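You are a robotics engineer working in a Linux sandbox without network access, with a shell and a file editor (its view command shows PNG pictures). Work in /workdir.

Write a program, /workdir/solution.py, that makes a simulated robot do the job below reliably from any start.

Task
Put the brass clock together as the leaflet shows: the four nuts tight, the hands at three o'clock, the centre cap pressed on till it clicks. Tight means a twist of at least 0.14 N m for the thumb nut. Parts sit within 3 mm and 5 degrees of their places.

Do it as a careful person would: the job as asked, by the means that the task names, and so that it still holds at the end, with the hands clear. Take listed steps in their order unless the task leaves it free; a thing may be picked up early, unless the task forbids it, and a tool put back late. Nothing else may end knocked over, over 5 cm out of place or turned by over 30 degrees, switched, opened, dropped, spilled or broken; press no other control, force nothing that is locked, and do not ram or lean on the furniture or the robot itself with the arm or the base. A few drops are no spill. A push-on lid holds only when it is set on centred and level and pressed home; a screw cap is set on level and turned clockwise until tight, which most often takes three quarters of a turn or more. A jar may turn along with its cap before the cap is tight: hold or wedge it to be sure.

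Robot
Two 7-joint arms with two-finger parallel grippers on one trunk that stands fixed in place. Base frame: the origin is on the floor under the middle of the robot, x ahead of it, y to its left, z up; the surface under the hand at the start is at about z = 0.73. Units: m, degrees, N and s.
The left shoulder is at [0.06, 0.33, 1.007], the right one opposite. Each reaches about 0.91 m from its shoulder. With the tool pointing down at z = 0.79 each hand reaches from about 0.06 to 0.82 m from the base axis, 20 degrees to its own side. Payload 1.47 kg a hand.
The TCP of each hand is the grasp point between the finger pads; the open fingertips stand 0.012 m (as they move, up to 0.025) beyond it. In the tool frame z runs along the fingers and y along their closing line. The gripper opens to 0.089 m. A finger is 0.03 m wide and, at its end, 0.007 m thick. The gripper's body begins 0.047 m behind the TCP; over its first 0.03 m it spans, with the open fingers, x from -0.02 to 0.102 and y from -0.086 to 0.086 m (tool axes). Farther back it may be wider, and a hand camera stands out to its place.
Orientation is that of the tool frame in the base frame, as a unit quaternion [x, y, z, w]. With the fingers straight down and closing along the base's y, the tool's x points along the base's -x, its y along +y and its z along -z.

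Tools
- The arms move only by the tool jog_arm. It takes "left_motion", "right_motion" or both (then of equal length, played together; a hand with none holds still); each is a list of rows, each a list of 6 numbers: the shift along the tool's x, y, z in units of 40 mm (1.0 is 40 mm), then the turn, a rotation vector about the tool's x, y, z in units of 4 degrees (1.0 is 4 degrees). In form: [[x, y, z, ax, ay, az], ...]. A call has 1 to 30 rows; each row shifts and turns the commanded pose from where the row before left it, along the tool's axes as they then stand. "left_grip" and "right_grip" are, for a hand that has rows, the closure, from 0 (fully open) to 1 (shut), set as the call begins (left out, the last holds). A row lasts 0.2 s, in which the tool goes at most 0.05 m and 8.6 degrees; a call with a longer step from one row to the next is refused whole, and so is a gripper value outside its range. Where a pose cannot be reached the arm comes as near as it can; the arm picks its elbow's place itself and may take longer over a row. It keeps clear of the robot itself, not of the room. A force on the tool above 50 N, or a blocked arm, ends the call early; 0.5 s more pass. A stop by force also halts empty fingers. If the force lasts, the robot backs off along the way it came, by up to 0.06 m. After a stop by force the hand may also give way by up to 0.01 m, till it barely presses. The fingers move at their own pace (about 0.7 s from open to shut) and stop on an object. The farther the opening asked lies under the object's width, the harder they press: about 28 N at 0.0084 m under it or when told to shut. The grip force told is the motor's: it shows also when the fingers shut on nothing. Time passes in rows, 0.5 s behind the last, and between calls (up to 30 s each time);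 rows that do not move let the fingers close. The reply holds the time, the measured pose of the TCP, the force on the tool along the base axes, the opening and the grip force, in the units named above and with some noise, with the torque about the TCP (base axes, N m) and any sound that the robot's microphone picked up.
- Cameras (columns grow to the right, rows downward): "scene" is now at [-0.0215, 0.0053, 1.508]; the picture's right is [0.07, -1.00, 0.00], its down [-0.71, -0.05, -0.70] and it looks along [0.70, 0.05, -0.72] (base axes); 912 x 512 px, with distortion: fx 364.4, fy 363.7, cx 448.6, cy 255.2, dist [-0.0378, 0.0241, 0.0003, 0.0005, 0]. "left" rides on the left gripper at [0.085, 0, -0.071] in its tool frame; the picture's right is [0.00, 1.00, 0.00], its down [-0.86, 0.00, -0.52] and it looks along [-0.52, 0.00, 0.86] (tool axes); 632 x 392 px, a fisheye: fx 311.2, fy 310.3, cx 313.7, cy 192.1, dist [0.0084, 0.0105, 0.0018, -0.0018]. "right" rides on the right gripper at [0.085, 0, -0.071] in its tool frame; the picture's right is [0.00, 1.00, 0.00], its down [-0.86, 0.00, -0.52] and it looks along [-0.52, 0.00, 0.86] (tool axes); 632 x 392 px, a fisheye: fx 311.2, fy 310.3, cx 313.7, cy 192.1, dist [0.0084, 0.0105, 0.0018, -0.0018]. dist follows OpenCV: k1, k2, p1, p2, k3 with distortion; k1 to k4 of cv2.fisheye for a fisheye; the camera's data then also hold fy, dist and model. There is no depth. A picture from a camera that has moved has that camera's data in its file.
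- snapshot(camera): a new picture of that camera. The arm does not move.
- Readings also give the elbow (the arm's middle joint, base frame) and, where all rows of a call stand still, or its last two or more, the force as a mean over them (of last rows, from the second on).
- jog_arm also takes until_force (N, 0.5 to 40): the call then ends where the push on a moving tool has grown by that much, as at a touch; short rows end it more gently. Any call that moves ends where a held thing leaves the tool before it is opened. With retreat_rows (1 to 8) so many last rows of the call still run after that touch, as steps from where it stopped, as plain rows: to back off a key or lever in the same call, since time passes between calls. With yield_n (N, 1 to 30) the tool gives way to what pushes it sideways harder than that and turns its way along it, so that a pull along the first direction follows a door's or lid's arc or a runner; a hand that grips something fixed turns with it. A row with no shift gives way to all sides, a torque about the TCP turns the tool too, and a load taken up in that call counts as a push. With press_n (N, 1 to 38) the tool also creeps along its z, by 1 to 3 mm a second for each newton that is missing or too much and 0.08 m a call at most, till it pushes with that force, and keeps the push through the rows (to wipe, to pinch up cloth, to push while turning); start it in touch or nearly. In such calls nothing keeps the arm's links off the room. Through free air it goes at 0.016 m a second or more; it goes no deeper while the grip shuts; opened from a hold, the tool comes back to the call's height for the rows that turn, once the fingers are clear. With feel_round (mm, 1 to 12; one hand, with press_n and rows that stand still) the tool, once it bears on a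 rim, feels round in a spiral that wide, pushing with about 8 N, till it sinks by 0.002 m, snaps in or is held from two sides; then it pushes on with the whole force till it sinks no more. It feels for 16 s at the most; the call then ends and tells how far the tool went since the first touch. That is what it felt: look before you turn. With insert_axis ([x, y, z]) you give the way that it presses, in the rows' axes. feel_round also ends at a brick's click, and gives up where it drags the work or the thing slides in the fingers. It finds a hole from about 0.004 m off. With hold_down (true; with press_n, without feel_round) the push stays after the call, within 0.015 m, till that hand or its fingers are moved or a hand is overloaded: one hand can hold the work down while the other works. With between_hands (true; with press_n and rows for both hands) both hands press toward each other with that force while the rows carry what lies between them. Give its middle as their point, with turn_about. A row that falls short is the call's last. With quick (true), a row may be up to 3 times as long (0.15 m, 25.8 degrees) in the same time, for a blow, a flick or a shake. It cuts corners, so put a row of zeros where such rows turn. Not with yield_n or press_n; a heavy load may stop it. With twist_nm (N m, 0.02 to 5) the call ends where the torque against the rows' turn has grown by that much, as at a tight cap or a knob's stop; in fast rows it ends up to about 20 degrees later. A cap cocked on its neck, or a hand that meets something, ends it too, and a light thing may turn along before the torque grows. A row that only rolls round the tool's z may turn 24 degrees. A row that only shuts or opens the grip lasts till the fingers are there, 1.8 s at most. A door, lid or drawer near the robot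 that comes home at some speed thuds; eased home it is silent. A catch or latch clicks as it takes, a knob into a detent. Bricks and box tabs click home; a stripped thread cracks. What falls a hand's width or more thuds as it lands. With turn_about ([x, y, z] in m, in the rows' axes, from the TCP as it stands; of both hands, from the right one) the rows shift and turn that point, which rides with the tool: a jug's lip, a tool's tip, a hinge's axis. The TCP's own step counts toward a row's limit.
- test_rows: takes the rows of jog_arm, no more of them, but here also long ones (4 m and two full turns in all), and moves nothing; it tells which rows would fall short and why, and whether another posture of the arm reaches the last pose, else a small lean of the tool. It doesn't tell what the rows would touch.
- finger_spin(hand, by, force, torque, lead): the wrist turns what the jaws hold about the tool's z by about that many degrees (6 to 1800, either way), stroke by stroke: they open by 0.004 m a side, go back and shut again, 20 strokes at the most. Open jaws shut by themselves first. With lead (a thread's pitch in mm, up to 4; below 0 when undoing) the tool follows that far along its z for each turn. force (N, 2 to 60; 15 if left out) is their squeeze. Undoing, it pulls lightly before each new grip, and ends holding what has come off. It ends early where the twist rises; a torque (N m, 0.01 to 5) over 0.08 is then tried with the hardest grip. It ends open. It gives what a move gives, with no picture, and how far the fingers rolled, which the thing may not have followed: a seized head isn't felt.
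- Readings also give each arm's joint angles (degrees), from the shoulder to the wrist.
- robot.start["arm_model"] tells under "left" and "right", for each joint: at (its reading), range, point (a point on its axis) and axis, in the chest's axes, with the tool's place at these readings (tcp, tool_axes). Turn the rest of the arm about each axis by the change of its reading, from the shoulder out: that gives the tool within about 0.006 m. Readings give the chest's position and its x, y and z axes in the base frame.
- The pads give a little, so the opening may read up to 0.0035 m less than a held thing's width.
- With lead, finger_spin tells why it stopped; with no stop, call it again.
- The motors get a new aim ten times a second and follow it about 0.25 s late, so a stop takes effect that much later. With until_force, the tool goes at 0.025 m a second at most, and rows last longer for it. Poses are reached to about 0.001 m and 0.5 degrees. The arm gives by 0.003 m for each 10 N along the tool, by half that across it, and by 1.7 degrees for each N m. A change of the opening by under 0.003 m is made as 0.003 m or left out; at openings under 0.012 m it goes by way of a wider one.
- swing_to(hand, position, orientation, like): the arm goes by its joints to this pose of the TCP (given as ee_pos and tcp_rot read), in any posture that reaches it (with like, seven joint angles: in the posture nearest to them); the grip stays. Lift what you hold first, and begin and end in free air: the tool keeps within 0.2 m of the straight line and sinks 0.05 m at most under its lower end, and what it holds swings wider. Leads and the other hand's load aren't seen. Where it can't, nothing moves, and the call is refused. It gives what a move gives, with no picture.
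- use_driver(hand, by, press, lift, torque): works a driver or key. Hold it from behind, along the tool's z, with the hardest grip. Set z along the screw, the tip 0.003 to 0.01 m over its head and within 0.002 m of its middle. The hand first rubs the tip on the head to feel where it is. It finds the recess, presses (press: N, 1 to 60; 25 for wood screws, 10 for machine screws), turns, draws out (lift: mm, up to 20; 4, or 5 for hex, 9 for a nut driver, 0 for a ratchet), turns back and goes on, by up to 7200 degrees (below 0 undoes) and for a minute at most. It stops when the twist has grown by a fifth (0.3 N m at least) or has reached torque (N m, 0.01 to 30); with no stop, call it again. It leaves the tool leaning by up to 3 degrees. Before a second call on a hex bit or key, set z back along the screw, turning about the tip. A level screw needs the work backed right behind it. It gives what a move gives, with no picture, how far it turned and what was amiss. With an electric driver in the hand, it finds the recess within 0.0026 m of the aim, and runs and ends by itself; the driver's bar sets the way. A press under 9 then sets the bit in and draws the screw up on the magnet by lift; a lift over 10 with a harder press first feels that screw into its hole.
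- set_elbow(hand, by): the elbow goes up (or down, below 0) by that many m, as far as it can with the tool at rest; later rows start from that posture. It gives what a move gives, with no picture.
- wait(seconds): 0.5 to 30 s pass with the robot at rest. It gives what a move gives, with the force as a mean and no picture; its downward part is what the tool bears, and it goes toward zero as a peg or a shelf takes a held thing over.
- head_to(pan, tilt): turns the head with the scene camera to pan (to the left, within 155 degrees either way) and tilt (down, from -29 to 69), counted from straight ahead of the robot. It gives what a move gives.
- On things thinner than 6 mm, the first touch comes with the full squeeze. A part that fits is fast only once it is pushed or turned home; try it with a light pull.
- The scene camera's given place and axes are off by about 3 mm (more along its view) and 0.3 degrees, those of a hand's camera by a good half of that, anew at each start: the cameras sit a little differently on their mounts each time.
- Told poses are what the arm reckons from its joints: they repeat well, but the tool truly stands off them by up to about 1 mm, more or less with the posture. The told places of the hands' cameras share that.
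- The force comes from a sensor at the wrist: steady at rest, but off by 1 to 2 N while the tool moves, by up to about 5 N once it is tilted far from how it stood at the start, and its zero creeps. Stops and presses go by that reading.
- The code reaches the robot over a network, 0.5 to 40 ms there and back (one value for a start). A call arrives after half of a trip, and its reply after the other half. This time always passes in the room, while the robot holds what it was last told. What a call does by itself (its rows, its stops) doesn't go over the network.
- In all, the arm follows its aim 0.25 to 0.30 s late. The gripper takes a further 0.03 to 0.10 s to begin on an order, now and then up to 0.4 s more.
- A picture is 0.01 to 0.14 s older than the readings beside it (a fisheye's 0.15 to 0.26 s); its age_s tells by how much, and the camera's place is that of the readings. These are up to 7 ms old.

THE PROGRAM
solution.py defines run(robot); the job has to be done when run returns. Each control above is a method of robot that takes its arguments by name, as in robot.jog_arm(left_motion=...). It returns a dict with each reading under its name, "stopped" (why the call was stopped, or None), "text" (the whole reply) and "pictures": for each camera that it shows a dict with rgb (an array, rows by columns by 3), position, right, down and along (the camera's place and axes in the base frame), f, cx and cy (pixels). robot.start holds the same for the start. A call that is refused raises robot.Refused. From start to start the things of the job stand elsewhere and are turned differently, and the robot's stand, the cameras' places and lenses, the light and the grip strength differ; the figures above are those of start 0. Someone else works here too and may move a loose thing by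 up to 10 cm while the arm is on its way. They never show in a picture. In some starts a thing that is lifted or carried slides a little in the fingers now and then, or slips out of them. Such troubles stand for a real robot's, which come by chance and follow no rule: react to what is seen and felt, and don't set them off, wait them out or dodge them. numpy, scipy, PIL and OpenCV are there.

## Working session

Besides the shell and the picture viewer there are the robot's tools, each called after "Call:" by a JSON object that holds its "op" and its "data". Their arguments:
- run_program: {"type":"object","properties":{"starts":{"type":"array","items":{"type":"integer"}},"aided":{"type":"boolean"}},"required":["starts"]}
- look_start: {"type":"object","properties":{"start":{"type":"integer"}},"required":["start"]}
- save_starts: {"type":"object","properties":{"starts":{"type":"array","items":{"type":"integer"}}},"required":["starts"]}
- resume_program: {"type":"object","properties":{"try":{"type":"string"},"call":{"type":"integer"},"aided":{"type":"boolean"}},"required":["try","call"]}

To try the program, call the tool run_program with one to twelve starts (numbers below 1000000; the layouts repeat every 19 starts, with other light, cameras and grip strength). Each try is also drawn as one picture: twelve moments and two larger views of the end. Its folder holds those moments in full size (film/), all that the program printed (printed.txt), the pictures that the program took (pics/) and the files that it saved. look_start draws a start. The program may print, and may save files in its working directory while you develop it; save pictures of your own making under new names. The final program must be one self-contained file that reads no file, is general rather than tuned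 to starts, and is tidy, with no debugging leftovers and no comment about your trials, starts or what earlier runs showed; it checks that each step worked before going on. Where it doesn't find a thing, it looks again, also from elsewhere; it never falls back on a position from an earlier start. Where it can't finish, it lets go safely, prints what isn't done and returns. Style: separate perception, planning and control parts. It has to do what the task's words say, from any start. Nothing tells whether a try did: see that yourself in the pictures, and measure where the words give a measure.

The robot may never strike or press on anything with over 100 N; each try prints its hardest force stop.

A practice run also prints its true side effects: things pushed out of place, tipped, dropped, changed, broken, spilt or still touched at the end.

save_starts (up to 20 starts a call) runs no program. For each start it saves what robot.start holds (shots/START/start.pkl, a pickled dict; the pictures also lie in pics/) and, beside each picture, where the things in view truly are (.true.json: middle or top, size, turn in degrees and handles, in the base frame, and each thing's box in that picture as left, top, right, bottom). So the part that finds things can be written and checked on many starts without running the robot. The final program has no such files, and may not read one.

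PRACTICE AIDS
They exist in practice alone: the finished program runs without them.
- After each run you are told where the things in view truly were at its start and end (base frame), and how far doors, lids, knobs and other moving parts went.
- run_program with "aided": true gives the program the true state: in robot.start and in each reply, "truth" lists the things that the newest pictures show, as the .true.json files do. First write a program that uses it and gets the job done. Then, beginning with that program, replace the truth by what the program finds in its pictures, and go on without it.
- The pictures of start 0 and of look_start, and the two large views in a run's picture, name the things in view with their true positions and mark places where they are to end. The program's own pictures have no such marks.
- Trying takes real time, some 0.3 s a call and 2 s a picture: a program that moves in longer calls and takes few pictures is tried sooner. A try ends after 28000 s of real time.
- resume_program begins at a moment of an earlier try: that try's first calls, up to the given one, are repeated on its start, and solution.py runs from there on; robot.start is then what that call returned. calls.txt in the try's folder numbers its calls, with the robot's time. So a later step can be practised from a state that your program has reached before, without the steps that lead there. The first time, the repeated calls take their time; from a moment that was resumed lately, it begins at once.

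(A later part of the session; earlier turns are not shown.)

```bash
cd /workdir && cat dev/src/a_geometry.py dev/src/b_shapes.py dev/src/c_kit.py
```

```text
"""Assembles the brass skeleton clock.

Lengths are in mm and angles in degrees, save where the robot is spoken to.
A pose is a 4 x 4 matrix.  The file has these parts: geometry, models of the
kit and the gripper, perception, planning, control, and the job itself.
"""
import re
from collections import Counter
from contextlib import suppress
from copy import copy
from dataclasses import dataclass, field, replace
from functools import cached_property, partial
from itertools import islice, product

import cv2
import numpy as np
from scipy import fft
from scipy.ndimage import minimum_filter
from scipy.optimize import least_squares
from scipy.spatial import cKDTree
from scipy.spatial.transform import Rotation


# =============================================================================
# Geometry
# =============================================================================

UP = np.array([0.0, 0.0, 1.0])


def frame(axes, origin):
    pose = np.eye(4)
    pose[:3, :3], pose[:3, 3] = axes, origin
    return pose


def turn(vector):
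    """The rotation matrix of a rotation vector in degrees."""
    return Rotation.from_rotvec(np.radians(vector)).as_matrix()


def turn_vector(axes):
    return np.degrees(Rotation.from_matrix(axes[:3, :3]).as_rotvec())


def upright(x, y, z, yaw=0.0):
    return frame(turn([0, 0, yaw]), [x, y, z])


def shifted(pose, by):
    return frame(pose[:3, :3], pose[:3, 3] + by)


def at_height(pose, z):
    return shifted(pose, UP * (z - pose[2, 3]))


def nudged(pose, step, about):
    """The pose after a shift and turn (six numbers) in the frame `about`."""
    return about @ frame(turn(step[3:]), step[:3]) @ inverse(about) @ pose


def squared_up(pose):
    """The pose without the skew that rounding leaves in its axes."""
    return frame(Rotation.from_matrix(pose[:3, :3]).as_matrix(), pose[:3, 3])


def inverse(pose):
    return frame(pose[:3, :3].T, -pose[:3, :3].T @ pose[:3, 3])


def apply(pose, points):
    return np.asarray(points, float) @ pose[:3, :3].T + pose[:3, 3]


def yaw_of(pose):
    return float(np.degrees(np.arctan2(pose[1, 0] - pose[0, 1], pose[0, 0] + pose[1, 1])))


def tilt_of(pose):
    return float(np.degrees(np.arccos(np.clip(pose[2, 2], -1, 1))))


def heading(angle):
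    return np.array([np.cos(np.radians(angle)), np.sin(np.radians(angle)), 0.0])


def bearing(vector):
    return float(np.degrees(np.arctan2(vector[1], vector[0])))


def wrap(angle):
    return (angle + 180.0) % 360.0 - 180.0


def norm(vectors):
    return np.linalg.norm(vectors, axis=-1)


def gap(a, b):
    """The level distance between two poses."""
    return float(norm(a[:2, 3] - b[:2, 3]))


# Flat figures, as functions that give the signed distance from their outline.

def disc(x, y, radius):
    return lambda p: np.hypot(p[..., 0] - x, p[..., 1] - y) - radius


def ring(inner, outer):
    return lambda p: np.abs(np.hypot(p[..., 0], p[..., 1]) - (inner + outer) / 2) - (outer - inner) / 2


def oblong(x, y, half_x, half_y, corner=0.0):
    def distance(p):
        q = np.abs(p[..., :2] - [x, y]) - [half_x - corner, half_y - corner]
        return norm(np.maximum(q, 0)) + np.minimum(q.max(-1), 0) - corner
    return distance


def bar(start, end, width):
    start, span = np.array(start, float), np.subtract(end, start)

    def distance(p):
        q = p[..., :2] - start
        return norm(q - np.clip(q @ span / (span @ span), 0, 1)[..., None] * span) - width / 2
    return distance


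def kite(x, back, front, half_width):
    def distance(p):
        return np.max([(side * (p[..., 0] - x) * half_width + (np.abs(p[..., 1]) - half_width) * length)
                       / np.hypot(length, half_width) for side, length in ((-1, back), (1, front))], axis=0)
    return distance


def union(*figures):
    return lambda p: np.min([figure(p) for figure in figures], axis=0)


def cut(figure, *holes):
    return lambda p: np.maximum(figure(p), -union(*holes)(p))


# =============================================================================
# Shapes: solids whose edges are looked for in pictures and kept clear of
# =============================================================================

STEP, GOLD_LINE, DARK_LINE = 0, 1, -1


@dataclass
class Edges:
    """Points on a shape's edges, the edges' directions, and their kinds."""
    points: np.ndarray
    along: np.ndarray
    kind: np.ndarray

    @staticmethod
    def of(points, along, kind=STEP):
        return Edges(points, np.broadcast_to(along, points.shape), np.full(len(points), kind))

    @staticmethod
    def joined(pieces):
        pieces = list(pieces) + [Edges.of(np.zeros((0, 3)), UP)]
        return Edges(*(np.concatenate([getattr(piece, name) for piece in pieces])
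                       for name in ("points", "along", "kind")))

    def only(self, keep):
        return Edges(self.points[keep], self.along[keep], self.kind[keep])

    def placed(self, pose):
        return Edges(apply(pose, self.points), self.along @ pose[:3, :3].T, self.kind)


def circle(x, y, z, radius):
    """Points on a level circle, and the outward directions there."""
    count = int(np.clip(4 * radius, 14, 72))
    angles = np.arange(count) * 2 * np.pi / count
    outward = np.c_[np.cos(angles), np.sin(angles), np.zeros(count)]
    return [x, y, z] + radius * outward, outward


def sight_line(points, eye, low, high):
    """Where the lines from the points to the eye enter and leave a layer, and which cross it."""
    span = eye - points
    rise = np.where(np.abs(span[:, 2]) < 1e-6, 1e-6, span[:, 2])
    shares = np.sort(np.clip(np.c_[low - points[:, 2], high - points[:, 2]] / rise[:, None], 0, 1))
    enter, leave = (points + shares[:, [i]] * span for i in (0, 1))
    return enter, leave, np.abs(leave[:, 2] - enter[:, 2]) > 0.3


class Drawing:
    """Lines on a face that looks up."""

    def __init__(self, lines):
        self.lines, self.cloud = lines, np.zeros((0, 3))

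    def edges(self, eye):
        return self.lines.only(self.lines.points[:, 2] < eye[2])

    def hides(self, points, eye, margin):
        return np.zeros(len(points), bool)


def round_mark(radius, z, x=0.0, y=0.0, kind=STEP):
    points, outward = circle(x, y, z, radius)
    return Drawing(Edges.of(points, np.cross(UP, outward), kind))


def stroke(start, end, count):
    span = np.subtract(end, start)
    return Edges.of(start + (np.arange(count)[:, None] + 0.5) / count * span, span / norm(span), DARK_LINE)


class Prism:
    """An upright solid.  `show` names its edges that pictures show well."""

    def __init__(self, rim, outward, low, high, show):
        self.rim, self.outward, self.low, self.high, self.show = rim, outward, low, high, show

    def edges(self, eye):
        facing = np.sum((eye - self.rim) * self.outward, axis=1) > 0
        pieces = []
        for name, z, open_to_eye in (("top", self.high, eye[2] > self.high), ("foot", self.low, eye[2] < self.low)):
            line = Edges.of(self.rim + z * UP, np.cross(UP, self.outward))
            if name in self.show:
                pieces.append(line.only(facing | open_to_eye))
            elif "outline" in self.show:
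                pieces.append(line.only(facing != open_to_eye))
        return Edges.joined(pieces)


class Rod(Prism):
    def __init__(self, radius, low, high, x=0.0, y=0.0, show="top sides"):
        super().__init__(*circle(x, y, 0.0, radius), low, high, show)
        self.radius, self.centre = radius, np.array([x, y, 0.0])
        wall = self.rim[::2] if radius > 3.5 else self.rim[::4]
        lid = [self.centre + (wall - self.centre) * share for share in np.arange(0, 1, 4 / radius)]
        self.cloud = np.concatenate([wall + z * UP for z in np.linspace(low, high, int((high - low) / 5) + 2)]
                                    + [layer + high * UP for layer in lid])

    def edges(self, eye):
        pieces = [super().edges(eye)]
        away = norm((eye - self.centre)[:2])
        if "sides" in self.show and away > 3 * self.radius:
            heights = np.arange(self.low + 1.5, self.high - 1.0, 2.0)[:, None] * UP
            for side in (-1, 1):
                outward = heading(bearing(eye - self.centre) + side * np.degrees(np.arccos(self.radius / away)))
                pieces.append(Edges.of(self.centre + self.radius * outward + heights, -side * UP))
        return Edges.joined(pieces)

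    def hides(self, points, eye, margin):
        enter, leave, crosses = sight_line(points, eye, self.low, self.high)
        start, span = (enter - self.centre)[:, :2], (leave - enter)[:, :2]
        share = np.clip(-np.sum(start * span, 1) / np.maximum(np.sum(span * span, 1), 1e-9), 0, 1)
        return crosses & (norm(start + share[:, None] * span) < self.radius + margin)


class Slab(Prism):
    """A flat figure with a thickness; `size` bounds the figure."""

    def __init__(self, figure, size, low, high, show="outline", spacing=3.0):
        self.figure = figure
        ticks = np.arange(-size, size, 0.25)
        inside = figure(np.stack(np.meshgrid(ticks, ticks), -1)) < 0
        chains = cv2.findContours(inside.astype(np.uint8), cv2.RETR_LIST, cv2.CHAIN_APPROX_NONE)[0]
        rim = np.concatenate([ticks[chain[::int(np.clip(len(chain) / 12, 1, spacing / 0.28)), 0]] for chain in chains])
        for _ in range(2):
            slope = np.stack([figure(rim + step) - figure(rim - step) for step in 0.4 * np.eye(2)], 1) / 0.8
            outward = slope / np.maximum(norm(slope), 1e-6)[:, None]
            rim = rim - figure(rim)[:, None] * outward
        smooth = norm(slope) > 0.97
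        super().__init__(np.pad(rim[smooth], ((0, 0), (0, 1))), np.pad(outward[smooth], ((0, 0), (0, 1))), low, high, show)
        face = np.stack(np.meshgrid(ticks[::20], ticks[::20], [0.0]), -1).reshape(-1, 3)
        self.cloud = np.concatenate([self.rim + low * UP, self.rim + high * UP, face[figure(face) < 0] + high * UP])

    def hides(self, points, eye, margin):
        enter, leave, crosses = sight_line(points, eye, self.low, self.high)
        hidden = np.zeros(len(points), bool)
        if crosses.any():
            probes = enter[crosses] + np.linspace(0, 1, 5)[:, None, None] * (leave - enter)[crosses]
            hidden[crosses] = self.figure(probes).min(0) < margin
        return hidden


class Shape:
    def __init__(self, *solids):
        self.solids = solids
        self.cloud = np.concatenate([solid.cloud for solid in solids])
        self.radius, self.top = norm(self.cloud[:, :2]).max(), self.cloud[:, 2].max()

    def middle(self, pose):
        return apply(pose, [0, 0, self.top / 2])

    def resting(self, axes):
        """The pose with those axes in which the shape lies on the level z = 0, its middle over the origin."""
        return frame(axes, -np.r_[axes[:2, 2] * self.top / 2, (self.cloud @ axes[2]).min()])

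    def stable_tilts(self):
        """The axes with which the shape comes to rest on a level top."""
        axes = np.array([[turn([0, tilt, 0]) @ turn(twist * UP) for twist in range(0, 360, 4)] for tilt in range(15, 160, 3)])
        heights = -(axes[..., 2, :] @ (self.cloud - self.middle(np.eye(4))).T).min(-1)
        return [np.eye(3), turn([0, 180, 0]), *axes[heights == minimum_filter(heights, 5, mode=("nearest", "wrap"))]]

    @cached_property
    def lying(self):
        """The shape with the edges that show once it has fallen over."""
        solids = [copy(solid) for solid in self.solids]
        for rod in (solid for solid in solids if isinstance(solid, Rod)):
            rod.show = (rod.show.replace("outline", "") + " foot" if rod.low == 0 else rod.show) + " sides"
        return Shape(*solids)

    def edges(self, eye):
        """The edges that an eye sees; both are in the shape's own frame."""
        edges = Edges.joined(solid.edges(eye) for solid in self.solids)
        return edges.only(~self.hides(edges.points, eye, -0.2))

    def hides(self, points, eye, margin):
        return np.any([solid.hides(points, eye, margin) for solid in self.solids], axis=0)


class Placed:
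    """A shape at a pose, as a solid of a larger shape."""

    def __init__(self, shape, pose):
        self.shape, self.pose, self.cloud = shape, pose, apply(pose, shape.cloud)

    def edges(self, eye):
        return self.shape.edges(apply(inverse(self.pose), eye)).placed(self.pose)

    def hides(self, points, eye, margin):
        return self.shape.hides(apply(inverse(self.pose), points), apply(inverse(self.pose), eye), margin)


# =============================================================================
# The kit.  The clock's frame: on the back plate's face at the centre pin,
# x toward twelve o'clock.  A part's frame: under its middle.
# =============================================================================

TABLE_Z = 730.0
JAW_ROOM = 7.0                    # by this much the jaws open wider than a part
TRAY_HEIGHT, BACK_HEIGHT, STAND_HEIGHT = 14.0, 16.0, 18.0

BARREL_PIN, MEDIUM_PIN, ESCAPE_PIN, ANCHOR_PIN = (-30.9, 17.55), (12.4, -29.9), (33.6, -9.6), (42.9, 22.0)
WHEEL_PINS = (BARREL_PIN, MEDIUM_PIN, ESCAPE_PIN, ANCHOR_PIN)
STUDS = ((62.0, 58.0), (62.0, -58.0), (-62.0, 58.0), (-62.0, -58.0))
DIAL_FEET = ((44.6, 4.0), (-15.2, 41.6), (-15.2, -41.4))
PIN_TIP, STUD_TIP, CENTRE_SHOULDER, CENTRE_TIP = 48.0, 56.0, 82.0, 90.0
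THREAD_LENGTH, THREAD_PITCH = 6.4, 1.0

BACK_PLATE = Shape(
    Slab(union(oblong(0, 0, 75, 70, 10), disc(72.5, 0, 17)), 95, -6, 0, "top", 4.0),
    *(round_mark(radius, 0, *pin, kind=GOLD_LINE)
      for radius, pin in ((29.7, BARREL_PIN), (26.7, (0, 0)), (23.8, MEDIUM_PIN), (17.2, ESCAPE_PIN))),
    Rod(2.75, 0, CENTRE_SHOULDER, show="sides"), Rod(1.4, CENTRE_SHOULDER, CENTRE_TIP),
    *(Rod(2.05, 0, PIN_TIP - 3, *pin, show="sides") for pin in WHEEL_PINS),
    *(solid for stud in STUDS for solid in (Rod(2.65, 0, 47, *stud, show="sides"), Rod(2.9, 47, 53, *stud, show=""),
                                            Rod(2.1, 53, STUD_TIP, *stud, show="top"))))


def arbor(bore, *solids, bare_from):
    """A wheel on its steel tube."""
    return Shape(Rod(4.55, 0, bare_from, show=""), Rod(4.55, bare_from, 44.9), round_mark(bore, 44.9), *solids)


def numerals(z):
    """The dial's hour ticks and the strokes of its numerals."""
    letters = {"I": [(0, 0)], "V": [(-2, 0), (2, 0)], "X": [(-2, 2), (2, -2)]}
    lines = []
    for hour, word in enumerate("XII I II III IIII V VI VII VIII IX X XI".split()):
        widths = np.array([2.45 if letter == "I" else 4.5 for letter in word])
        middles = np.cumsum(widths) - widths / 2 - widths.sum() / 2
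        strokes = [stroke([50.2, 0, z], [52.6, 0, z], 2)]
        strokes += [stroke([48.1, -middle - top, z], [38.6, -middle - foot, z], 4)
                    for letter, middle in zip(word, middles) for top, foot in letters[letter]]
        lines.append(Edges.joined(strokes).placed(upright(0, 0, 0, -30 * hour)))
    return Drawing(Edges.joined(lines))


def clock_hand(blade, length):
    return Shape(Rod(6.65, 0, 7.5, show="top"), round_mark(3.2, 7.5), Slab(blade, length + 3, 0.4, 1.8, spacing=1.5))


BARREL = arbor(2.3, Rod(29.3, 3.8, 6.5, show="outline"), Rod(24.25, 6.5, 18.8, show="top"), bare_from=18.8)
LARGE_WHEEL = arbor(3.1, Slab(ring(21.5, 26.4), 30, 23, 24.8), Rod(7, 22, 25, show=""),
                    Rod(5.8, 3, 8, show=""), bare_from=25)
MEDIUM_WHEEL = arbor(2.3, Slab(ring(18.55, 23.4), 30, 28.8, 31), Rod(7, 28.5, 31.4, show=""),
                     Rod(6.3, 21.5, 27, show=""), bare_from=31.4)
ESCAPE_WHEEL = arbor(2.3, Slab(ring(11.8, 17.15), 22, 8.8, 12), Rod(6, 28, 33, show=""), bare_from=33)
ANCHOR = arbor(2.3, Slab(union(disc(0, 0, 6.2), disc(-12, 0, 5.75),
                               *(bar((3.2, 0), (11, 14.45 * side), 4.3) for side in (-1, 1)),
                               *(bar((11, 14.45 * side), (21.6, 19.4 * side), 4.3) for side in (-1, 1))),
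                         30, 9.2, 12.2, spacing=1.5), bare_from=12.2)
HOUR_WHEEL = Shape(Rod(15.3, 3.7, 5.4, show="outline"), Rod(6.05, 0, 15.7), round_mark(3.15, 15.7))
PILLAR = Shape(Rod(7.85, 0, 4, show="outline"), Rod(5.6, 4, 42.5, show=""), Rod(7.1, 18, 28, show="sides"),
               Rod(8, 42.5, 45.9, show="top"), round_mark(3.1, 45.9))
NUT = Shape(Rod(6, 0, 3, show=""), Rod(10.25, 3, 12.7, show="top foot"), round_mark(3.1, 12.7))
HOUR_HAND = clock_hand(union(bar((0, 0), (25, 0), 2.5), kite(27.2, 5, 9.8, 4.8)), 38)
MINUTE_HAND = clock_hand(bar((0, 0), (48.4, 0), 2.1), 50)
CAP = Shape(Rod(6.9, 0, 11, show="top foot sides"))
CAP_HEIGHT = 13.0

FRONT_PLATE = Shape(
    Slab(cut(union(ring(38.7, 49.9), disc(0, 0, 11.05), disc(76, 0, 11.9), bar((45, 0), (76, 0), 9.5),
                   *(union(disc(x, y, 10.9), bar((0, 0), (x, y), 11.05), bar((0, 0), (x / 2, y / 2), 11.9))
                     for x, y in STUDS),
                   *(disc(*pin, 8.6) for pin in WHEEL_PINS), disc(26, -24, 10)),
             disc(0, 0, 3.4), *(disc(*stud, 3.2) for stud in STUDS), *(disc(*pin, 2.65) for pin in WHEEL_PINS),
             *(disc(*foot, 2.2) for foot in DIAL_FEET)),
         95, 0.3, 3),
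    Rod(6.3, 3, 8, -16, -15, show=""))
DIAL = Shape(Slab(ring(34.8, 54.3), 60, 15.9, 17.5), numerals(17.5), *(Rod(2.5, 0, 15.9, *foot, show="") for foot in DIAL_FEET))

WHEEL_SLOTS = ((-48.5, 87), (-48.5, 0.3), (44, 90), (44, -5), (44, -90), (-48.5, -79.5))
PILLAR_SLOTS = tuple((28, 112.5 - 45 * i) for i in range(4))
NUT_SLOTS = tuple((-30, 112.5 - 45 * i) for i in range(4))
HAND_SLOTS = ((-6.5, -71), (-6.5, -112))


def tray(half_x, half_y, pegs):
    return Shape(Slab(oblong(0, 0, half_x, half_y), half_y + 5, -TRAY_HEIGHT, 0, "top", 5.0),
                 *(Rod(2, 0, 11, *peg, show="") for peg in pegs))


WHEEL_TRAY = tray(85, 125, WHEEL_SLOTS)
FITTINGS_TRAY = tray(55, 135, PILLAR_SLOTS + HAND_SLOTS)
STAND = Shape(Slab(oblong(0, 0, 55, 60), 65, -STAND_HEIGHT, -8, "", 5.0))


@dataclass
class Grip:
    """Where the jaws may take a part, in its frame."""
    width: float
    height: float                 # of the middle of the band that is held
    depth: float                  # of the fingers' lowest corner under that
    spots: tuple = tuple((0.0, 0.0, yaw) for yaw in range(-180, 180, 15))
    leans: tuple = (0, 6, 12, 18, 24, 30)
    deeper: tuple = ()            # more depth for the first of the leans


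@dataclass(eq=False)
class Thing:
    """Something on the bench.  It rides on its carrier: a tray, the clock, an arm, or None for the table."""
    name: str
    shape: Shape
    carrier: object = None
    place: np.ndarray = None      # its pose in the carrier's frame
    keyed: bool = False           # whether its turn about the upright matters
    grip: Grip = None
    seat: np.ndarray = None       # its pose in the finished clock
    gates: tuple = ()             # heights over the seat at which it meets a pin's end or a hole
    handle: Grip = None           # where it is led, to turn it on its pin
    leeway: float = 4.5           # how far over its seat it may seem to be, and yet count as seated
    base: float = 0.0             # the height of its frame when it stands on the table
    core: float = 0.0             # how far round its middle it hides the table
    fallen: bool = False          # whether it has fallen over and is yet to be stood up
    origin: tuple = None          # the carrier and place that it was last taken from
    girth: float = 0.0            # its width where the jaws then took it
    clarity: float = 0.0          # the support with which it was then seen in them
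    misses: list = field(default_factory=list)      # where it has since been sought in vain

    @property
    def pose(self):
        return self.place if self.carrier is None else self.carrier.pose @ self.place

    @property
    def release_opening(self):
        """How wide the jaws open to leave it; a fallen part may have been taken under its wheel."""
        return (2 * self.shape.radius if self.fallen else self.grip.width) + JAW_ROOM

    def is_held_by(self, opening):
        """Whether jaws that stand this wide can be holding it."""
        return 0.7 * self.girth < opening < self.girth + 4

    def put(self, pose, carrier=None):
        self.carrier, self.place = carrier, squared_up(pose if carrier is None else inverse(carrier.pose) @ pose)


class Bench:
    """What is known of the things on the table."""

    def __init__(self):
        def loose(name, shape, base=0.0, **more):
            return Thing(name, shape, None, upright(0, 0, TABLE_Z + base), base=base, **more)

        def wheel(name, shape, slot, pin, band, gates=(PIN_TIP,)):
            return Thing(name, shape, self.wheel_tray, upright(*slot, 0), False, Grip(9, *band), upright(*pin, 0), gates)

        def hand(name, shape, slot, height, yaw, blade):
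            return Thing(name, shape, self.fittings_tray, upright(*slot, 0), True, Grip(14, 5, 3.2, ((0, 0, 0), (0, 0, 180))),
                         upright(0, 0, height, yaw), on_centre(height), Grip(blade, 1.1, 1.6, ((33, 0, 0), (33, 0, 180)), (0,)))

        def on_centre(height):
            return CENTRE_TIP - height, CENTRE_SHOULDER - height

        self.wheel_tray = loose("wheel tray", WHEEL_TRAY, TRAY_HEIGHT, keyed=True, core=70)
        self.fittings_tray = loose("fittings tray", FITTINGS_TRAY, TRAY_HEIGHT, keyed=True, core=45)
        self.trays = [self.wheel_tray, self.fittings_tray]
        self.stand = loose("stand", STAND, STAND_HEIGHT, keyed=True)
        self.clock = loose("back plate", BACK_PLATE, BACK_HEIGHT, keyed=True, grip=Grip(5, 70, 12), core=42)
        self.anchor = Thing("anchor", ANCHOR, self.wheel_tray, upright(*WHEEL_SLOTS[0], 0, -90), True, Grip(9, 35, 10),
                            upright(*ANCHOR_PIN, 0, bearing(np.subtract(ESCAPE_PIN, ANCHOR_PIN))), (PIN_TIP,),
                            Grip(9, 40, 5, leans=(0, 12)))
        self.wheels = [self.anchor,
                       wheel("escape wheel", ESCAPE_WHEEL, WHEEL_SLOTS[1], ESCAPE_PIN, (40, 5)),
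                       wheel("barrel", BARREL, WHEEL_SLOTS[2], BARREL_PIN, (34, 11)),
                       wheel("large wheel", LARGE_WHEEL, WHEEL_SLOTS[3], (0, 0), (36, 8.5), on_centre(0)),
                       wheel("medium wheel", MEDIUM_WHEEL, WHEEL_SLOTS[4], MEDIUM_PIN, (39.5, 6))]
        self.pillars = [Thing(f"pillar {i + 1}", PILLAR, self.fittings_tray, upright(*PILLAR_SLOTS[i], 0), False,
                              Grip(15.4, 38, 14), upright(*stud, 0), (STUD_TIP, 49)) for i, stud in enumerate(STUDS)]
        spoke = bearing(STUDS[0])
        self.front = Thing("front plate", FRONT_PLATE, None, self.stand.pose, True,
                           Grip(11.6, 1.5, 4.5, ((*16.8 * heading(spoke)[:2], spoke),), (25, 29, 33)),
                           upright(0, 0, 46), (*on_centre(46), STUD_TIP - 46, 6, PIN_TIP - 46), leeway=1.5)
        self.nuts = [Thing(f"nut {i + 1}", NUT, self.fittings_tray, upright(*NUT_SLOTS[i], 0), False, Grip(22, 8.3, 4),
                           upright(*stud, 49), (THREAD_LENGTH + 2, THREAD_LENGTH)) for i, stud in enumerate(STUDS)]
        rim = tuple((*43.2 * heading(at)[:2], at + side) for at in range(0, 360, 15) for side in (-90, 90))
        self.dial = loose("dial", DIAL, keyed=True, grip=Grip(21.4, 16.7, 4.5, rim, (0, 6, 12, 24, 30, 36), (0, 2.5, 5.2)),
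                          seat=upright(0, 0, 44.5), gates=(4.5,))
        self.hour_wheel = Thing("hour wheel", HOUR_WHEEL, self.wheel_tray, upright(*WHEEL_SLOTS[5], 0), False,
                                Grip(12, 11.5, 4.8), upright(0, 0, 49), on_centre(49))
        self.hands = [hand("hour hand", HOUR_HAND, HAND_SLOTS[0], 65, -90, 9.7),
                      hand("minute hand", MINUTE_HAND, HAND_SLOTS[1], 73, 0, 2.1)]
        self.cap = loose("cap", CAP, grip=Grip(14, 6.5, 4), seat=upright(0, 0, 81), gates=on_centre(81)[:1])
        self.parts = [*self.wheels, *self.pillars, self.front, *self.nuts, self.dial, self.hour_wheel,
                      *self.hands, self.cap]
        self.things = [*self.trays, self.clock, self.stand, *self.parts]
        self.tops = [*self.trays, self.clock]
        self.may_topple = [*self.wheels, *self.pillars, self.hour_wheel, *self.hands]
        self.table = None

    def seat_of(self, part):
        return self.clock.pose @ part.seat

    def riders(self, carrier):
        return [thing for thing in self.things if thing.carrier is carrier]

    def level_at(self, points, inset=0.0):
        """The height of the table under the points, or of the tray or back plate whose rim is more than `inset` away."""
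        return np.max([TABLE_Z + top.base * (top.shape.solids[0].figure(apply(inverse(top.pose), points)) < -inset)
                       for top in self.tops], axis=0)

    def depth_of(self, shape, pose):
        """How far a shape at that pose would reach into the level under it."""
        cloud = apply(pose, shape.cloud)
        return float(np.max(self.level_at(cloud, 3.0) - cloud[:, 2]))

    def fitted(self, but=()):
        """(shape, pose) of the parts on the clock."""
        return [(part.shape, part.pose) for part in self.riders(self.clock) if part not in but]

    def surroundings(self, thing):
        """(shape, pose) of the things that may hide a piece of this one."""
        return self.near(thing.pose[:3, 3], thing.shape.radius + 40, but=[thing, thing.carrier, self.stand])

    def near(self, point, radius, but=()):
        """(shape, pose) of the things that come within the radius of the point, seen from above."""
        return [(thing.shape, thing.pose) for thing in self.things
                if thing not in but and norm(thing.pose[:2, 3] - point[:2]) < radius + thing.shape.radius]


# -----------------------------------------------------------------------------
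# The gripper, in the tool's frame
# -----------------------------------------------------------------------------

FULL_OPENING = 88.9
PAD_WIDTH = 30.0


def fingertip(opening):
    """How far the fingertips stand beyond the TCP."""
    return float(np.interp(opening, [0, 10, 16, 22, 31, 44.5, 65, 89], [24.5, 25.4, 25.4, 25.2, 24.9, 23.9, 20.3, 12.5]))


def gripper_boxes(opening):
    """Boxes, as rows of lowest and highest corner, that hold the gripper."""
    inner, tip = opening / 2, fingertip(opening)
    finger = [[[-15, inner, tip - 40], [15, inner + 7, tip]],
              [[-8, inner + 7, tip - 40], [8, inner + 13, tip - 9]],
              [[-14, inner + 3, tip - 54], [14, inner + 20, tip - 38]],
              [[-14, min(inner + 4, 22), -47], [14, inner + 20, tip - 54]],
              [[-8, inner + 20, tip - 62], [8, inner + 34, tip - 46]],
              [[-8, inner + 20, -78], [8, min(inner + 54, 87), tip - 55]]]
    mirrored = [[[x0, -y1, z0], [x1, -y0, z1]] for (x0, y0, z0), (x1, y1, z1) in finger]
    body = [[[-22, -54, -75], [26, 54, -46]], [[-58, -54, -200], [36, 54, -72]], [[-60, -60, -330], [60, 60, -200]]]
    camera = [[[60, -25, -120], [103, 25, -50]]]
    return np.array(finger + mirrored + body + camera, float)


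def overhang(tool):
    """How far the gripper reaches below the TCP."""
    return -float((gripper_boxes(16) * tool[2, :3]).min(1).sum(1).min())


def clearance(tool, opening, points):
    """The least distance, up to 8, from the gripper to the points."""
    (low, high), local = gripper_boxes(opening).swapaxes(0, 1), apply(inverse(tool), points)
    local = local[np.all((local > low.min(0) - 8) & (local < high.max(0) + 8), axis=1), None]
    return float(norm(np.maximum(np.maximum(low - local, local - high), 0)).min(initial=8))
```

```bash
cd /workdir && cat dev/src/d_perception.py
```

```text
# =============================================================================
# Perception
# =============================================================================

BENCH_MIDDLE, BENCH_RADIUS = np.array([700.0, 20.0]), 560.0


def told_pose(picture):
    axes = Rotation.from_matrix(np.c_[picture["right"], picture["down"], picture["along"]]).as_matrix()
    return frame(axes, 1000 * np.array(picture["position"]))


class View:
    """A hand camera's picture.  `mount` is the camera's told pose on the tool; `fix` corrects it."""

    def __init__(self, picture, tool, mount, fix, opening):
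        self.tool, self.told, self.fix, self.opening = tool, tool @ mount, fix, opening
        self.rgb, self.load = picture["rgb"], None
        self.focal = np.array([picture["f"], picture["fy"]])
        self.middle = np.array([picture["cx"], picture["cy"]])
        self.distortion = np.r_[np.array(picture["dist"])[::-1], 1.0]
        self.boxes = gripper_boxes(opening)[:12]
        self.smooth = cv2.GaussianBlur(self.rgb.astype(np.float32), (0, 0), 0.6)
        self.smooth *= 110 / max(np.percentile(self.smooth[::4, ::4].mean(2), 75), 20)
        red, green, blue = cv2.split(np.log(self.smooth + 12))
        self.cues = cv2.merge([(red + green + blue) / 3, 1.5 * (red - green), red - blue])

    @property
    def pose(self):
        return self.told @ self.fix

    @property
    def eye(self):
        return self.pose[:3, 3]

    def shadeless(self):
        """The view with its gleams and shadows toned down."""
        view, colours = copy(self), self.smooth + 12
        view.smooth = colours * (122 / colours.mean(2, keepdims=True)) ** 0.6
        view.cues, view.load = self.cues * np.float32([0.4, 1, 1]), None
        return view

    def project(self, points):
        local = apply(inverse(self.pose), points)
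        off_axis = np.maximum(norm(local[..., :2]), 1e-9)
        angle = np.arctan2(off_axis, local[..., 2])
        scale = angle * np.polyval(self.distortion, angle ** 2) / off_axis
        return local[..., :2] * scale[..., None] * self.focal + self.middle

    def shows(self, points, margin=0.8):
        """Which points lie in the picture and not behind the hand's own fingers."""
        pixels = self.project(points)
        inside = np.all((pixels > 5) & (pixels < np.array(self.rgb.shape[1::-1]) - 6), axis=-1)
        inside &= norm(pixels - self.middle) < 325
        eye = apply(inverse(self.tool), self.eye)
        span = apply(inverse(self.tool), points) - eye
        span = np.where(np.abs(span) < 1e-6, 1e-6, span)
        for low, high in self.boxes:
            first, second = (low - margin - eye) / span, (high + margin - eye) / span
            enter, leave = np.minimum(first, second).max(-1), np.maximum(first, second).min(-1)
            inside &= (enter > leave) | (enter > 1)
        return inside


def sample(image, pixels):
    pixels = pixels.astype(np.float32)
    return cv2.remap(image, pixels[..., 0], pixels[..., 1], cv2.INTER_CUBIC, borderMode=cv2.BORDER_REPLICATE)


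def visible_edges(view, shape, pose, others=()):
    """The shape's edges that the view shows, past the fingers and the other (shape, pose) pairs."""
    edges = shape.edges(apply(inverse(pose), view.eye)).placed(pose)
    edges = edges.only(view.shows(edges.points))
    if view.load is not None and view.load[0] is not shape:
        others = [*others, (view.load[0], view.tool @ view.load[1])]
    for other, other_pose in others:
        back = inverse(other_pose)
        edges = edges.only(~other.hides(apply(back, edges.points), apply(back, view.eye), 1.2))
    return edges


@dataclass
class Matches:
    """For each model point: its edge's normal in the picture and how far along it a real edge lies."""
    pixels: np.ndarray
    normal: np.ndarray
    offset: np.ndarray
    strength: np.ndarray
    found: np.ndarray


def match_edges(view, edges, reach):
    pixels = view.project(edges.points)
    along = view.project(edges.points + 0.1 * edges.along) - pixels
    along /= np.maximum(norm(along), 1e-9)[:, None]
    normal = np.c_[along[:, 1], -along[:, 0]]
    if not len(pixels):
        return Matches(pixels, normal, np.zeros(0), np.zeros(0), np.zeros(0, bool))
    steps = np.arange(-reach - 2, reach + 2.01, 0.25)
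    line = pixels[:, None] + steps[:, None] * normal[:, None]
    profile = sum(sample(view.smooth, line + side * along[:, None]) for side in (-0.9, 0, 0.9)) / 3
    change = norm(profile[:, 9:-3] - profile[:, 3:-9])
    gold = profile[..., 0] + profile[..., 1] - profile[..., 2]
    ridge = 2 * gold[:, 6:-6] - gold[:, :-12] - gold[:, 12:]
    response, steps = np.where(edges.kind[:, None] == STEP, change, edges.kind[:, None] * ridge), steps[6:-6]
    before, peak, after = response[:, :-2], response[:, 1:-1], response[:, 2:]
    nearness = np.exp(-0.5 * (steps[1:-1] / (0.7 * reach)) ** 2)
    merit = np.where((peak >= before) & (peak > after), np.sqrt(np.maximum(peak, 0)) * nearness, 0)
    pick = np.arange(len(pixels)), merit.argmax(1)
    bend = np.minimum(before[pick] - 2 * peak[pick] + after[pick], -1e-6)
    offset = steps[1:-1][pick[1]] + 0.125 * np.clip((before[pick] - after[pick]) / bend, -1, 1)
    return Matches(pixels, normal, offset, peak[pick], (merit[pick] > 0) & (peak[pick] > 7))


@dataclass
class Fit:
    """A pose, the share of the model's visible edges that the pictures bear out, and their number."""
    pose: np.ndarray
    support: float
    count: int


def support_of(shape, pose, views, others=()):
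    matches = [match_edges(view, visible_edges(view, shape, pose, others), 2.0) for view in views]
    good = np.concatenate([m.found & (np.abs(m.offset) < 0.9) for m in matches])
    return Fit(pose, float(good.sum() / max(len(good), 25)), len(good))


def edge_weights(matches, reach):
    return (matches.found * np.clip(matches.strength / 30, 0.2, 1)
            / (1 + (matches.offset / (0.6 * reach - 0.4)) ** 2) ** 2)


def refine(shape, pose, views, freedom, others=(), about=None, reaches=(4, 2.5, 1.5)):
    """Fits the shape's edges to the views.

    `freedom` tells how far (three shifts, three turns, in the frame `about`)
    the true pose is likely to lie from the given one.
    """
    prior = squared_up(pose)
    about = prior if about is None else squared_up(about)
    step, stiffness = np.zeros(6), np.diag(1 / np.maximum(freedom, 1e-3) ** 2)
    for reach in reaches:
        pose, seen = nudged(prior, step, about), []
        probes = [nudged(prior, step + probe, about) for probe in 0.01 * np.eye(6)]
        for view in views:
            own = visible_edges(view, shape, pose, others).placed(inverse(pose))
            pixels = view.project(apply(pose, own.points))
            seen.append((view, own, np.stack([view.project(apply(probe, own.points)) - pixels for probe in probes], 1) / 0.01))
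        for _ in range(5):
            normal_matrix, pull = stiffness.copy(), -stiffness @ step
            for view, own, motion in seen:
                matches = match_edges(view, own.placed(nudged(prior, step, about)), reach)
                slopes, weights = np.sum(motion * matches.normal[:, None], 2), edge_weights(matches, reach) / 0.7 ** 2
                normal_matrix += slopes.T @ (weights[:, None] * slopes)
                pull += slopes.T @ (weights * matches.offset)
            change = np.linalg.solve(normal_matrix, pull)
            step = step + change
            if np.abs(change).max() < 0.015 * reach:
                break
    return support_of(shape, nudged(prior, step, about), views, others)


def direction_map(views, centre, z, ticks):
    """The pictures' edges as they would lie on a level plane: doubled direction, strength up to 1."""
    points = np.stack(np.meshgrid(centre[0] + ticks, centre[1] + ticks, [z], indexing="ij"), -1)[:, :, 0]
    cell = ticks[1] - ticks[0]
    total, weights = np.zeros(points.shape[:2], np.complex64), np.full(points.shape[:2], 1e-9, np.float32)
    for view in views:
        distance = norm(points[::4, ::4] - view.eye)
        weight = view.shows(points[::4, ::4], 2.0) * (200 / distance) ** 4
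        if not weight.any():
            continue
        blur = max(0.5, 0.5 * cell * view.focal[0] / distance.min())
        cues = sample(cv2.GaussianBlur(view.cues, (0, 0), blur), view.project(points))
        cues = cv2.GaussianBlur(cues, (0, 0), 0.7)
        slope = np.gradient(cues, axis=0) + 1j * np.gradient(cues, axis=1)
        direction = (slope * slope).sum(2)
        weight = cv2.resize(weight.astype(np.float32), total.shape)
        total += weight * direction / (np.abs(direction) + 0.035 ** 2)
        weights += weight
    return total / weights


def search(shape, stances, views, centre, span, cell, allowed=None, layer=1.0):
    """Slides the shape over the pictures in each of the stances, which are poses about `centre`.

    Gives the best pose for each, with its score from 0 to 1; the highest first.
    """
    eye = min((view.eye for view in views), key=lambda eye: norm(eye - centre))
    radius = int(max(norm(apply(stance, shape.cloud)[:, :2]).max() for stance in stances) / cell) + 3
    half = int(span / cell) + 1
    size = cv2.getOptimalDFTSize(2 * (radius + half) + 1)
    ticks = (np.arange(size) - radius - half) * cell
    shifts = np.stack(np.meshgrid(*[ticks[radius:radius + 2 * half + 1]] * 2, [0.0], indexing="ij"), -1)[:, :, 0]
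    barred = norm(shifts) > span + cell
    if allowed is not None:
        barred |= ~allowed(centre + shifts)
    if barred.all():
        return [(upright(*centre), -1.0)]
    spectra, found = {}, []
    for pose in (shifted(stance, centre) for stance in stances):
        edges = shape.edges(apply(inverse(pose), eye)).placed(pose)
        edges = edges.only((np.abs(edges.along[:, 2]) < 0.97) & (edges.kind == STEP))
        cells = np.round((edges.points[:, :2] - centre[:2]) / cell).astype(int) + radius
        wanted = np.exp(2j * np.angle(np.cross(edges.along, eye - edges.points) @ [1, 1j, 0]))
        levels, total = layer * np.round(edges.points[:, 2] / layer), 0
        for level in np.unique(levels):
            if level not in spectra:
                spectra[level] = fft.fft2(direction_map(views, centre, level, ticks))
            stencil = np.zeros((size, size), np.complex64)
            np.add.at(stencil, tuple(cells[levels == level].T), wanted[levels == level])
            total = total + spectra[level] * np.conj(fft.fft2(stencil))
        scores = np.where(barred, -1, fft.ifft2(total).real[:2 * half + 1, :2 * half + 1] / len(levels))
        peak = np.unravel_index(scores.argmax(), scores.shape)
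        found.append((shifted(pose, shifts[peak]), float(scores[peak])))
    return sorted(found, key=lambda entry: -entry[1])


def calibrate(views, thing):
    """The correction of the camera's told pose that makes several views of one level thing agree."""
    def unpack(values):
        return frame(turn(values[3:6]), values[:3]), upright(*values[6:8], thing.pose[2, 3], values[8])

    def errors(values):
        fix, pose = unpack(values)
        misses = [values[:3] / 2.0, values[3:6] / 0.2]
        for view, own, matches in seen:
            view.fix = fix
            moved = np.sum((view.project(apply(pose, own)) - matches.pixels) * matches.normal, 1)
            misses.append((moved - matches.offset) * np.sqrt(edge_weights(matches, reach)) / 0.7)
        return np.concatenate(misses)

    poses = [refine(thing.shape, sight(thing, view, 15).pose, [view], [3, 3, 3, 0.3, 0.3, 1]).pose for view in views]
    values = np.r_[np.zeros(6), poses[0][:2, 3], yaw_of(poses[0])]
    for reach in (2, 2, 1.5, 1.5):
        seen = []
        for view, pose in zip(views, poses):
            edges = visible_edges(view, thing.shape, pose)
            seen.append((view, apply(inverse(pose), edges.points), match_edges(view, edges, reach)))
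        values = least_squares(errors, values, max_nfev=6).x
        fix, pose = unpack(values)
        poses = [pose] * len(views)
        for view in views:
            view.fix = fix
    return fix, [support_of(thing.shape, pose, [view]) for view in views]


def read_dial(view, pose):
    """The dial's pose, turned till its numerals lie on the dark strokes in the picture."""
    light = view.cues[..., 0]
    darkness = np.clip(cv2.morphologyEx(light, cv2.MORPH_BLACKHAT, np.ones((5, 5))), 0, 0.5)
    strokes = DIAL.edges(1e4 * UP)
    poses = [pose @ upright(0, 0, 0, yaw) for yaw in np.arange(0, 360, 0.75)]
    points = np.array([apply(turned, strokes.points[strokes.kind == DARK_LINE]) for turned in poses])
    seen = view.shows(points)
    return poses[np.argmax((sample(darkness, view.project(points)) * seen).sum(1) / (seen.sum(1) + 1))]


def level_freedom(thing, height=0.7):
    return np.array([4, 4, height, 0, 0, 4 * thing.keyed])


def sight(thing, view, span, others=()):
    """Looks in one close view for a thing near where it is thought to be."""
    expected = thing.pose
    if thing.fallen:
        return refine(thing.shape.lying, expected, [view.shadeless()], [2, 2, 0.2, 0.2, 0.2, 3], others,
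                      upright(*thing.shape.middle(expected)), (3, 2, 1.5))
    unmoved = refine(thing.shape, expected, [view], level_freedom(thing, 0.3), others)
    cell = max(0.5, span / 60, thing.shape.radius / 90)
    yaws = [yaw_of(expected)]
    if thing.keyed and thing.shape is not DIAL:
        step = np.degrees(1.5 * cell / thing.shape.radius)
        yaws = yaws + np.arange(-1, 1.001, 1 / np.ceil(min(span, 60) / step)) * min(span, 60)
    pose, _ = search(thing.shape, [upright(0, 0, 0, yaw) for yaw in yaws], [view], expected[:3, 3], span, cell)[0]
    if thing.shape is DIAL:
        pose = read_dial(view, refine(DIAL, pose, [view], [4, 4, 0.3, 0, 0, 0], others).pose)
    moved = refine(thing.shape, pose, [view], level_freedom(thing, 0.3), others)
    return moved if moved.support > unmoved.support + 0.05 else unmoved


def sight_turn(part, view, others):
    """Measures the turn of a part that sits on its pin."""
    fits = [refine(part.shape, part.pose @ upright(0, 0, 0, yaw), [view], [0.4, 0.4, 0.4, 0, 0, 4], others, reaches=(3, 1.5))
            for yaw in sorted(range(-48, 49, 4), key=abs)]
    return max(fits, key=lambda fit: round(fit.support, 1))


def sight_in_jaws(part, view):
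    """The pose of a held part, which may have slid down, swung between the pads or turned on its own axis."""
    def fit_from(aside, sunk, swing, twist=0):
        start = nudged(expected @ upright(0, 0, 0, twist), [aside, 0, -sunk, 0, swing, 0], pads)
        return refine(part.shape, start, [view], [1.5 if wide else 0.3, 0.3, 2, 0.5, 3, part.keyed], about=pads, reaches=(3, 1.5))

    def change_of(fit):
        return inverse(pads) @ fit.pose @ inverse(expected) @ pads

    def merit(fit):
        change = change_of(fit)
        return fit.support - abs(change[0, 3]) / 40 - abs(change[2, 3]) / 200 - norm(turn_vector(change) / [150, 150, 500])

    pads, expected = upright(*apply(view.tool, [0, 0, 18]), bearing(view.tool[:3, 0])), view.tool @ part.place
    wide = part.shape.radius > 52
    fits = [fit_from(0, 0, 0)]
    if fits[0].support < 0.85 * part.clarity:
        fits += [fit_from(*start) for start in product((0, -4, 4) if wide else (0,), range(-3, 16, 3), (0, -8, 8))]
        if part.handle is not None:
            fits += [fit_from(0, sunk, 0, twist) for sunk in (0, 3) for twist in range(-40, 41, 5)]
    best, unmoved = max(fits, key=merit), support_of(part.shape, expected, [view])
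    change = change_of(best)
    note("  hold", "%.2f" % best.support, "unmoved %.2f ref %.2f" % (unmoved.support, part.clarity), best.count, change[:3, 3], turn_vector(change))  #dev
    slid = norm(change[:3, 3]) > 1.3 or norm(turn_vector(change)) * min(part.shape.radius + part.shape.top, 90) > 120
    return best if slid and best.support > unmoved.support + 0.1 else unmoved


def sight_on_seat(part, view, others):
    """Measures how a part sits that has been set on its pin: its height above all."""
    fits = [refine(part.shape, shifted(part.pose, rise * UP), [view], [0.3, 0.3, 3, 0, 0, 4 * part.keyed], others)
            for rise in (0, *part.gates)]
    return max(fits, key=lambda fit: fit.support + 0.1 * (fit is fits[0]))


def locate(thing, riders, views, centre, span, allowed):
    """Looks for a loose thing, at any turn, on the level of `centre` and within `span` of it."""
    cell = 3.0 if thing.shape.radius > 52 else 1.0
    by_outline = thing.keyed and thing.shape is not DIAL
    yaws = np.arange(-180, 180, np.degrees(1.7 * cell / thing.shape.radius)) if by_outline else [0.0]
    pose, score = search(thing.shape, [upright(0, 0, 0, yaw) for yaw in yaws], views, centre, span, cell, allowed)[0]
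    if score <= 0:
        return Fit(pose, 0.0, 0)
    cloud = apply(pose, thing.shape.cloud)
    view = max(views, key=lambda view: view.shows(cloud).mean() / norm(view.eye - pose[:3, 3]))
    if thing.shape is DIAL:
        pose = read_dial(view, refine(DIAL, pose, [view], [4, 4, 0.3, 0, 0, 0]).pose)
    best, best_merit = None, -1.0
    for yaw in (0, 90, 180, 270) if by_outline else (0,):
        turned = pose @ upright(0, 0, 0, yaw)
        others = [(rider.shape, turned @ rider.place) for rider in riders]
        fit = refine(thing.shape, turned, [view], level_freedom(thing, 0.3), others, reaches=(6, 3, 2))
        loads = [refine(rider.shape, fit.pose @ rider.place, [view], [1.5, 1.5, 0, 0, 0, 0], reaches=(2.5,)).support
                 for rider in riders]
        merit = fit.support + sum(loads) / max(len(loads), 1)
        if merit > best_merit:
            best, best_merit = fit, merit
    return best


def refine_fallen(part, pose, views, others, reaches=(3, 2, 1.5)):
    about = pose @ upright(0, 0, part.shape.top / 2)
    return refine(part.shape.lying, pose, views, [3, 3, 3, 8, 8, 15 * part.keyed], others, about, reaches)


def locate_fallen(part, views, centre, span, allowed, others):
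    """Looks for a part that lies at any tilt on the level of `centre`, within `span` of it.  Gives the likely fits."""
    tilts = part.shape.stable_tilts() if part.keyed else [turn([0, tilt, 0]) for tilt in range(0, 181, 15)]
    stances = [part.shape.resting(turn(yaw * UP) @ tilt) for tilt in tilts for yaw in range(0, 360, 10)]
    kinds, fits = Counter(), []
    for pose, score in search(part.shape.lying, stances, views, centre, span, 1.5, allowed, 3.0):
        kind = (*np.round(part.shape.middle(pose)[:2] / 25), round(tilt_of(pose) / 15))
        kinds[kind] += 1
        if kinds[kind] <= 2 and len(fits) < 30 and score > 0:
            fits.append(refine_fallen(part, pose, views, others, (5, 3, 2, 1.5)))
    return [fit for fit in fits if tilt_of(fit.pose) < 160 or part.shape.top < part.shape.radius + 5]


def likeliest_fallen(bench, part, fits, views, others):
    """The best of the fits, once the first few have been tried again from round about."""
    def merit(fit):
        off_level = max(0.0, abs(bench.depth_of(part.shape, fit.pose) - 0.5) - 1.5)
        return fit.support * min(1.0, 2 * fit.count / most) - off_level / 30 + 0.03 * (tilt_of(fit.pose) < 8)

    most = max(1, *(fit.count for fit in fits))
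    starts = [shifted(fit.pose, 2.5 * heading(angle)) for fit in sorted(fits, key=merit)[-3:] for angle in range(0, 360, 60)]
    return max(fits + [refine_fallen(part, start, views, others) for start in starts], key=merit)


class TableTop:
    """The table as the views show it, by its tint."""
    CELL = 4.0

    def __init__(self, views):
        ticks = np.arange(-BENCH_RADIUS, BENCH_RADIUS, self.CELL)
        points = np.stack(np.meshgrid(BENCH_MIDDLE[0] + ticks, BENCH_MIDDLE[1] + ticks, [TABLE_Z], indexing="ij"), -1)[:, :, 0]
        middle = norm((points[..., :2] - BENCH_MIDDLE) / [170, 500]) < 1
        bare = np.zeros(middle.shape, np.uint8)
        for view in views:
            seen = view.shows(points, 3.0)
            redness = sample(cv2.GaussianBlur(view.cues[..., 1], (0, 0), 1.5), view.project(points))
            green, wood = np.percentile(redness[seen & middle], [25, 85])
            bare |= seen & (redness < green + 0.28 * (wood - green))
        bare = cv2.morphologyEx(bare, cv2.MORPH_OPEN, np.ones((3, 3)))
        outline = max(cv2.findContours(bare, cv2.RETR_EXTERNAL, cv2.CHAIN_APPROX_SIMPLE)[0], key=cv2.contourArea)
        top = cv2.fillConvexPoly(np.zeros_like(bare), cv2.convexHull(outline), 1)
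        self.maps = [cv2.distanceTransform(np.pad(area, 1), cv2.DIST_L2, 5)[1:-1, 1:-1] * self.CELL
                     for area in (top, top & bare, top & ~bare)]

    def look_up(self, which, points):
        cells = np.round((points[..., :2] - BENCH_MIDDLE + BENCH_RADIUS) / self.CELL).astype(int)
        cells = np.clip(cells, 0, len(self.maps[which]) - 1)
        return self.maps[which][cells[..., 0], cells[..., 1]]

    def from_edge(self, points):
        """How far the points lie inside the table's edge."""
        return self.look_up(0, points)

    def room(self, points):
        """How far round the points the table is bare."""
        return self.look_up(1, points)

    def cover(self, points):
        """How far round the points the table is covered."""
        return self.look_up(2, points)


def free_places(table, sought, taken, tray=None):
    """A test for the points, on the table or on a tray, where the thing sought may stand clear of the points taken."""
    covered = cKDTree(np.concatenate([np.zeros((1, 2)), *taken]))

    def allowed(points):
        if tray is None:
            free = (table.from_edge(points) > 4) & (table.cover(points) >= sought.core)
        else:
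            free = tray.shape.solids[0].figure(apply(inverse(tray.pose), points)) < 0
        free[free] = covered.query(points[free][:, :2], distance_upper_bound=8)[0] > 7
        return free
    return allowed
```

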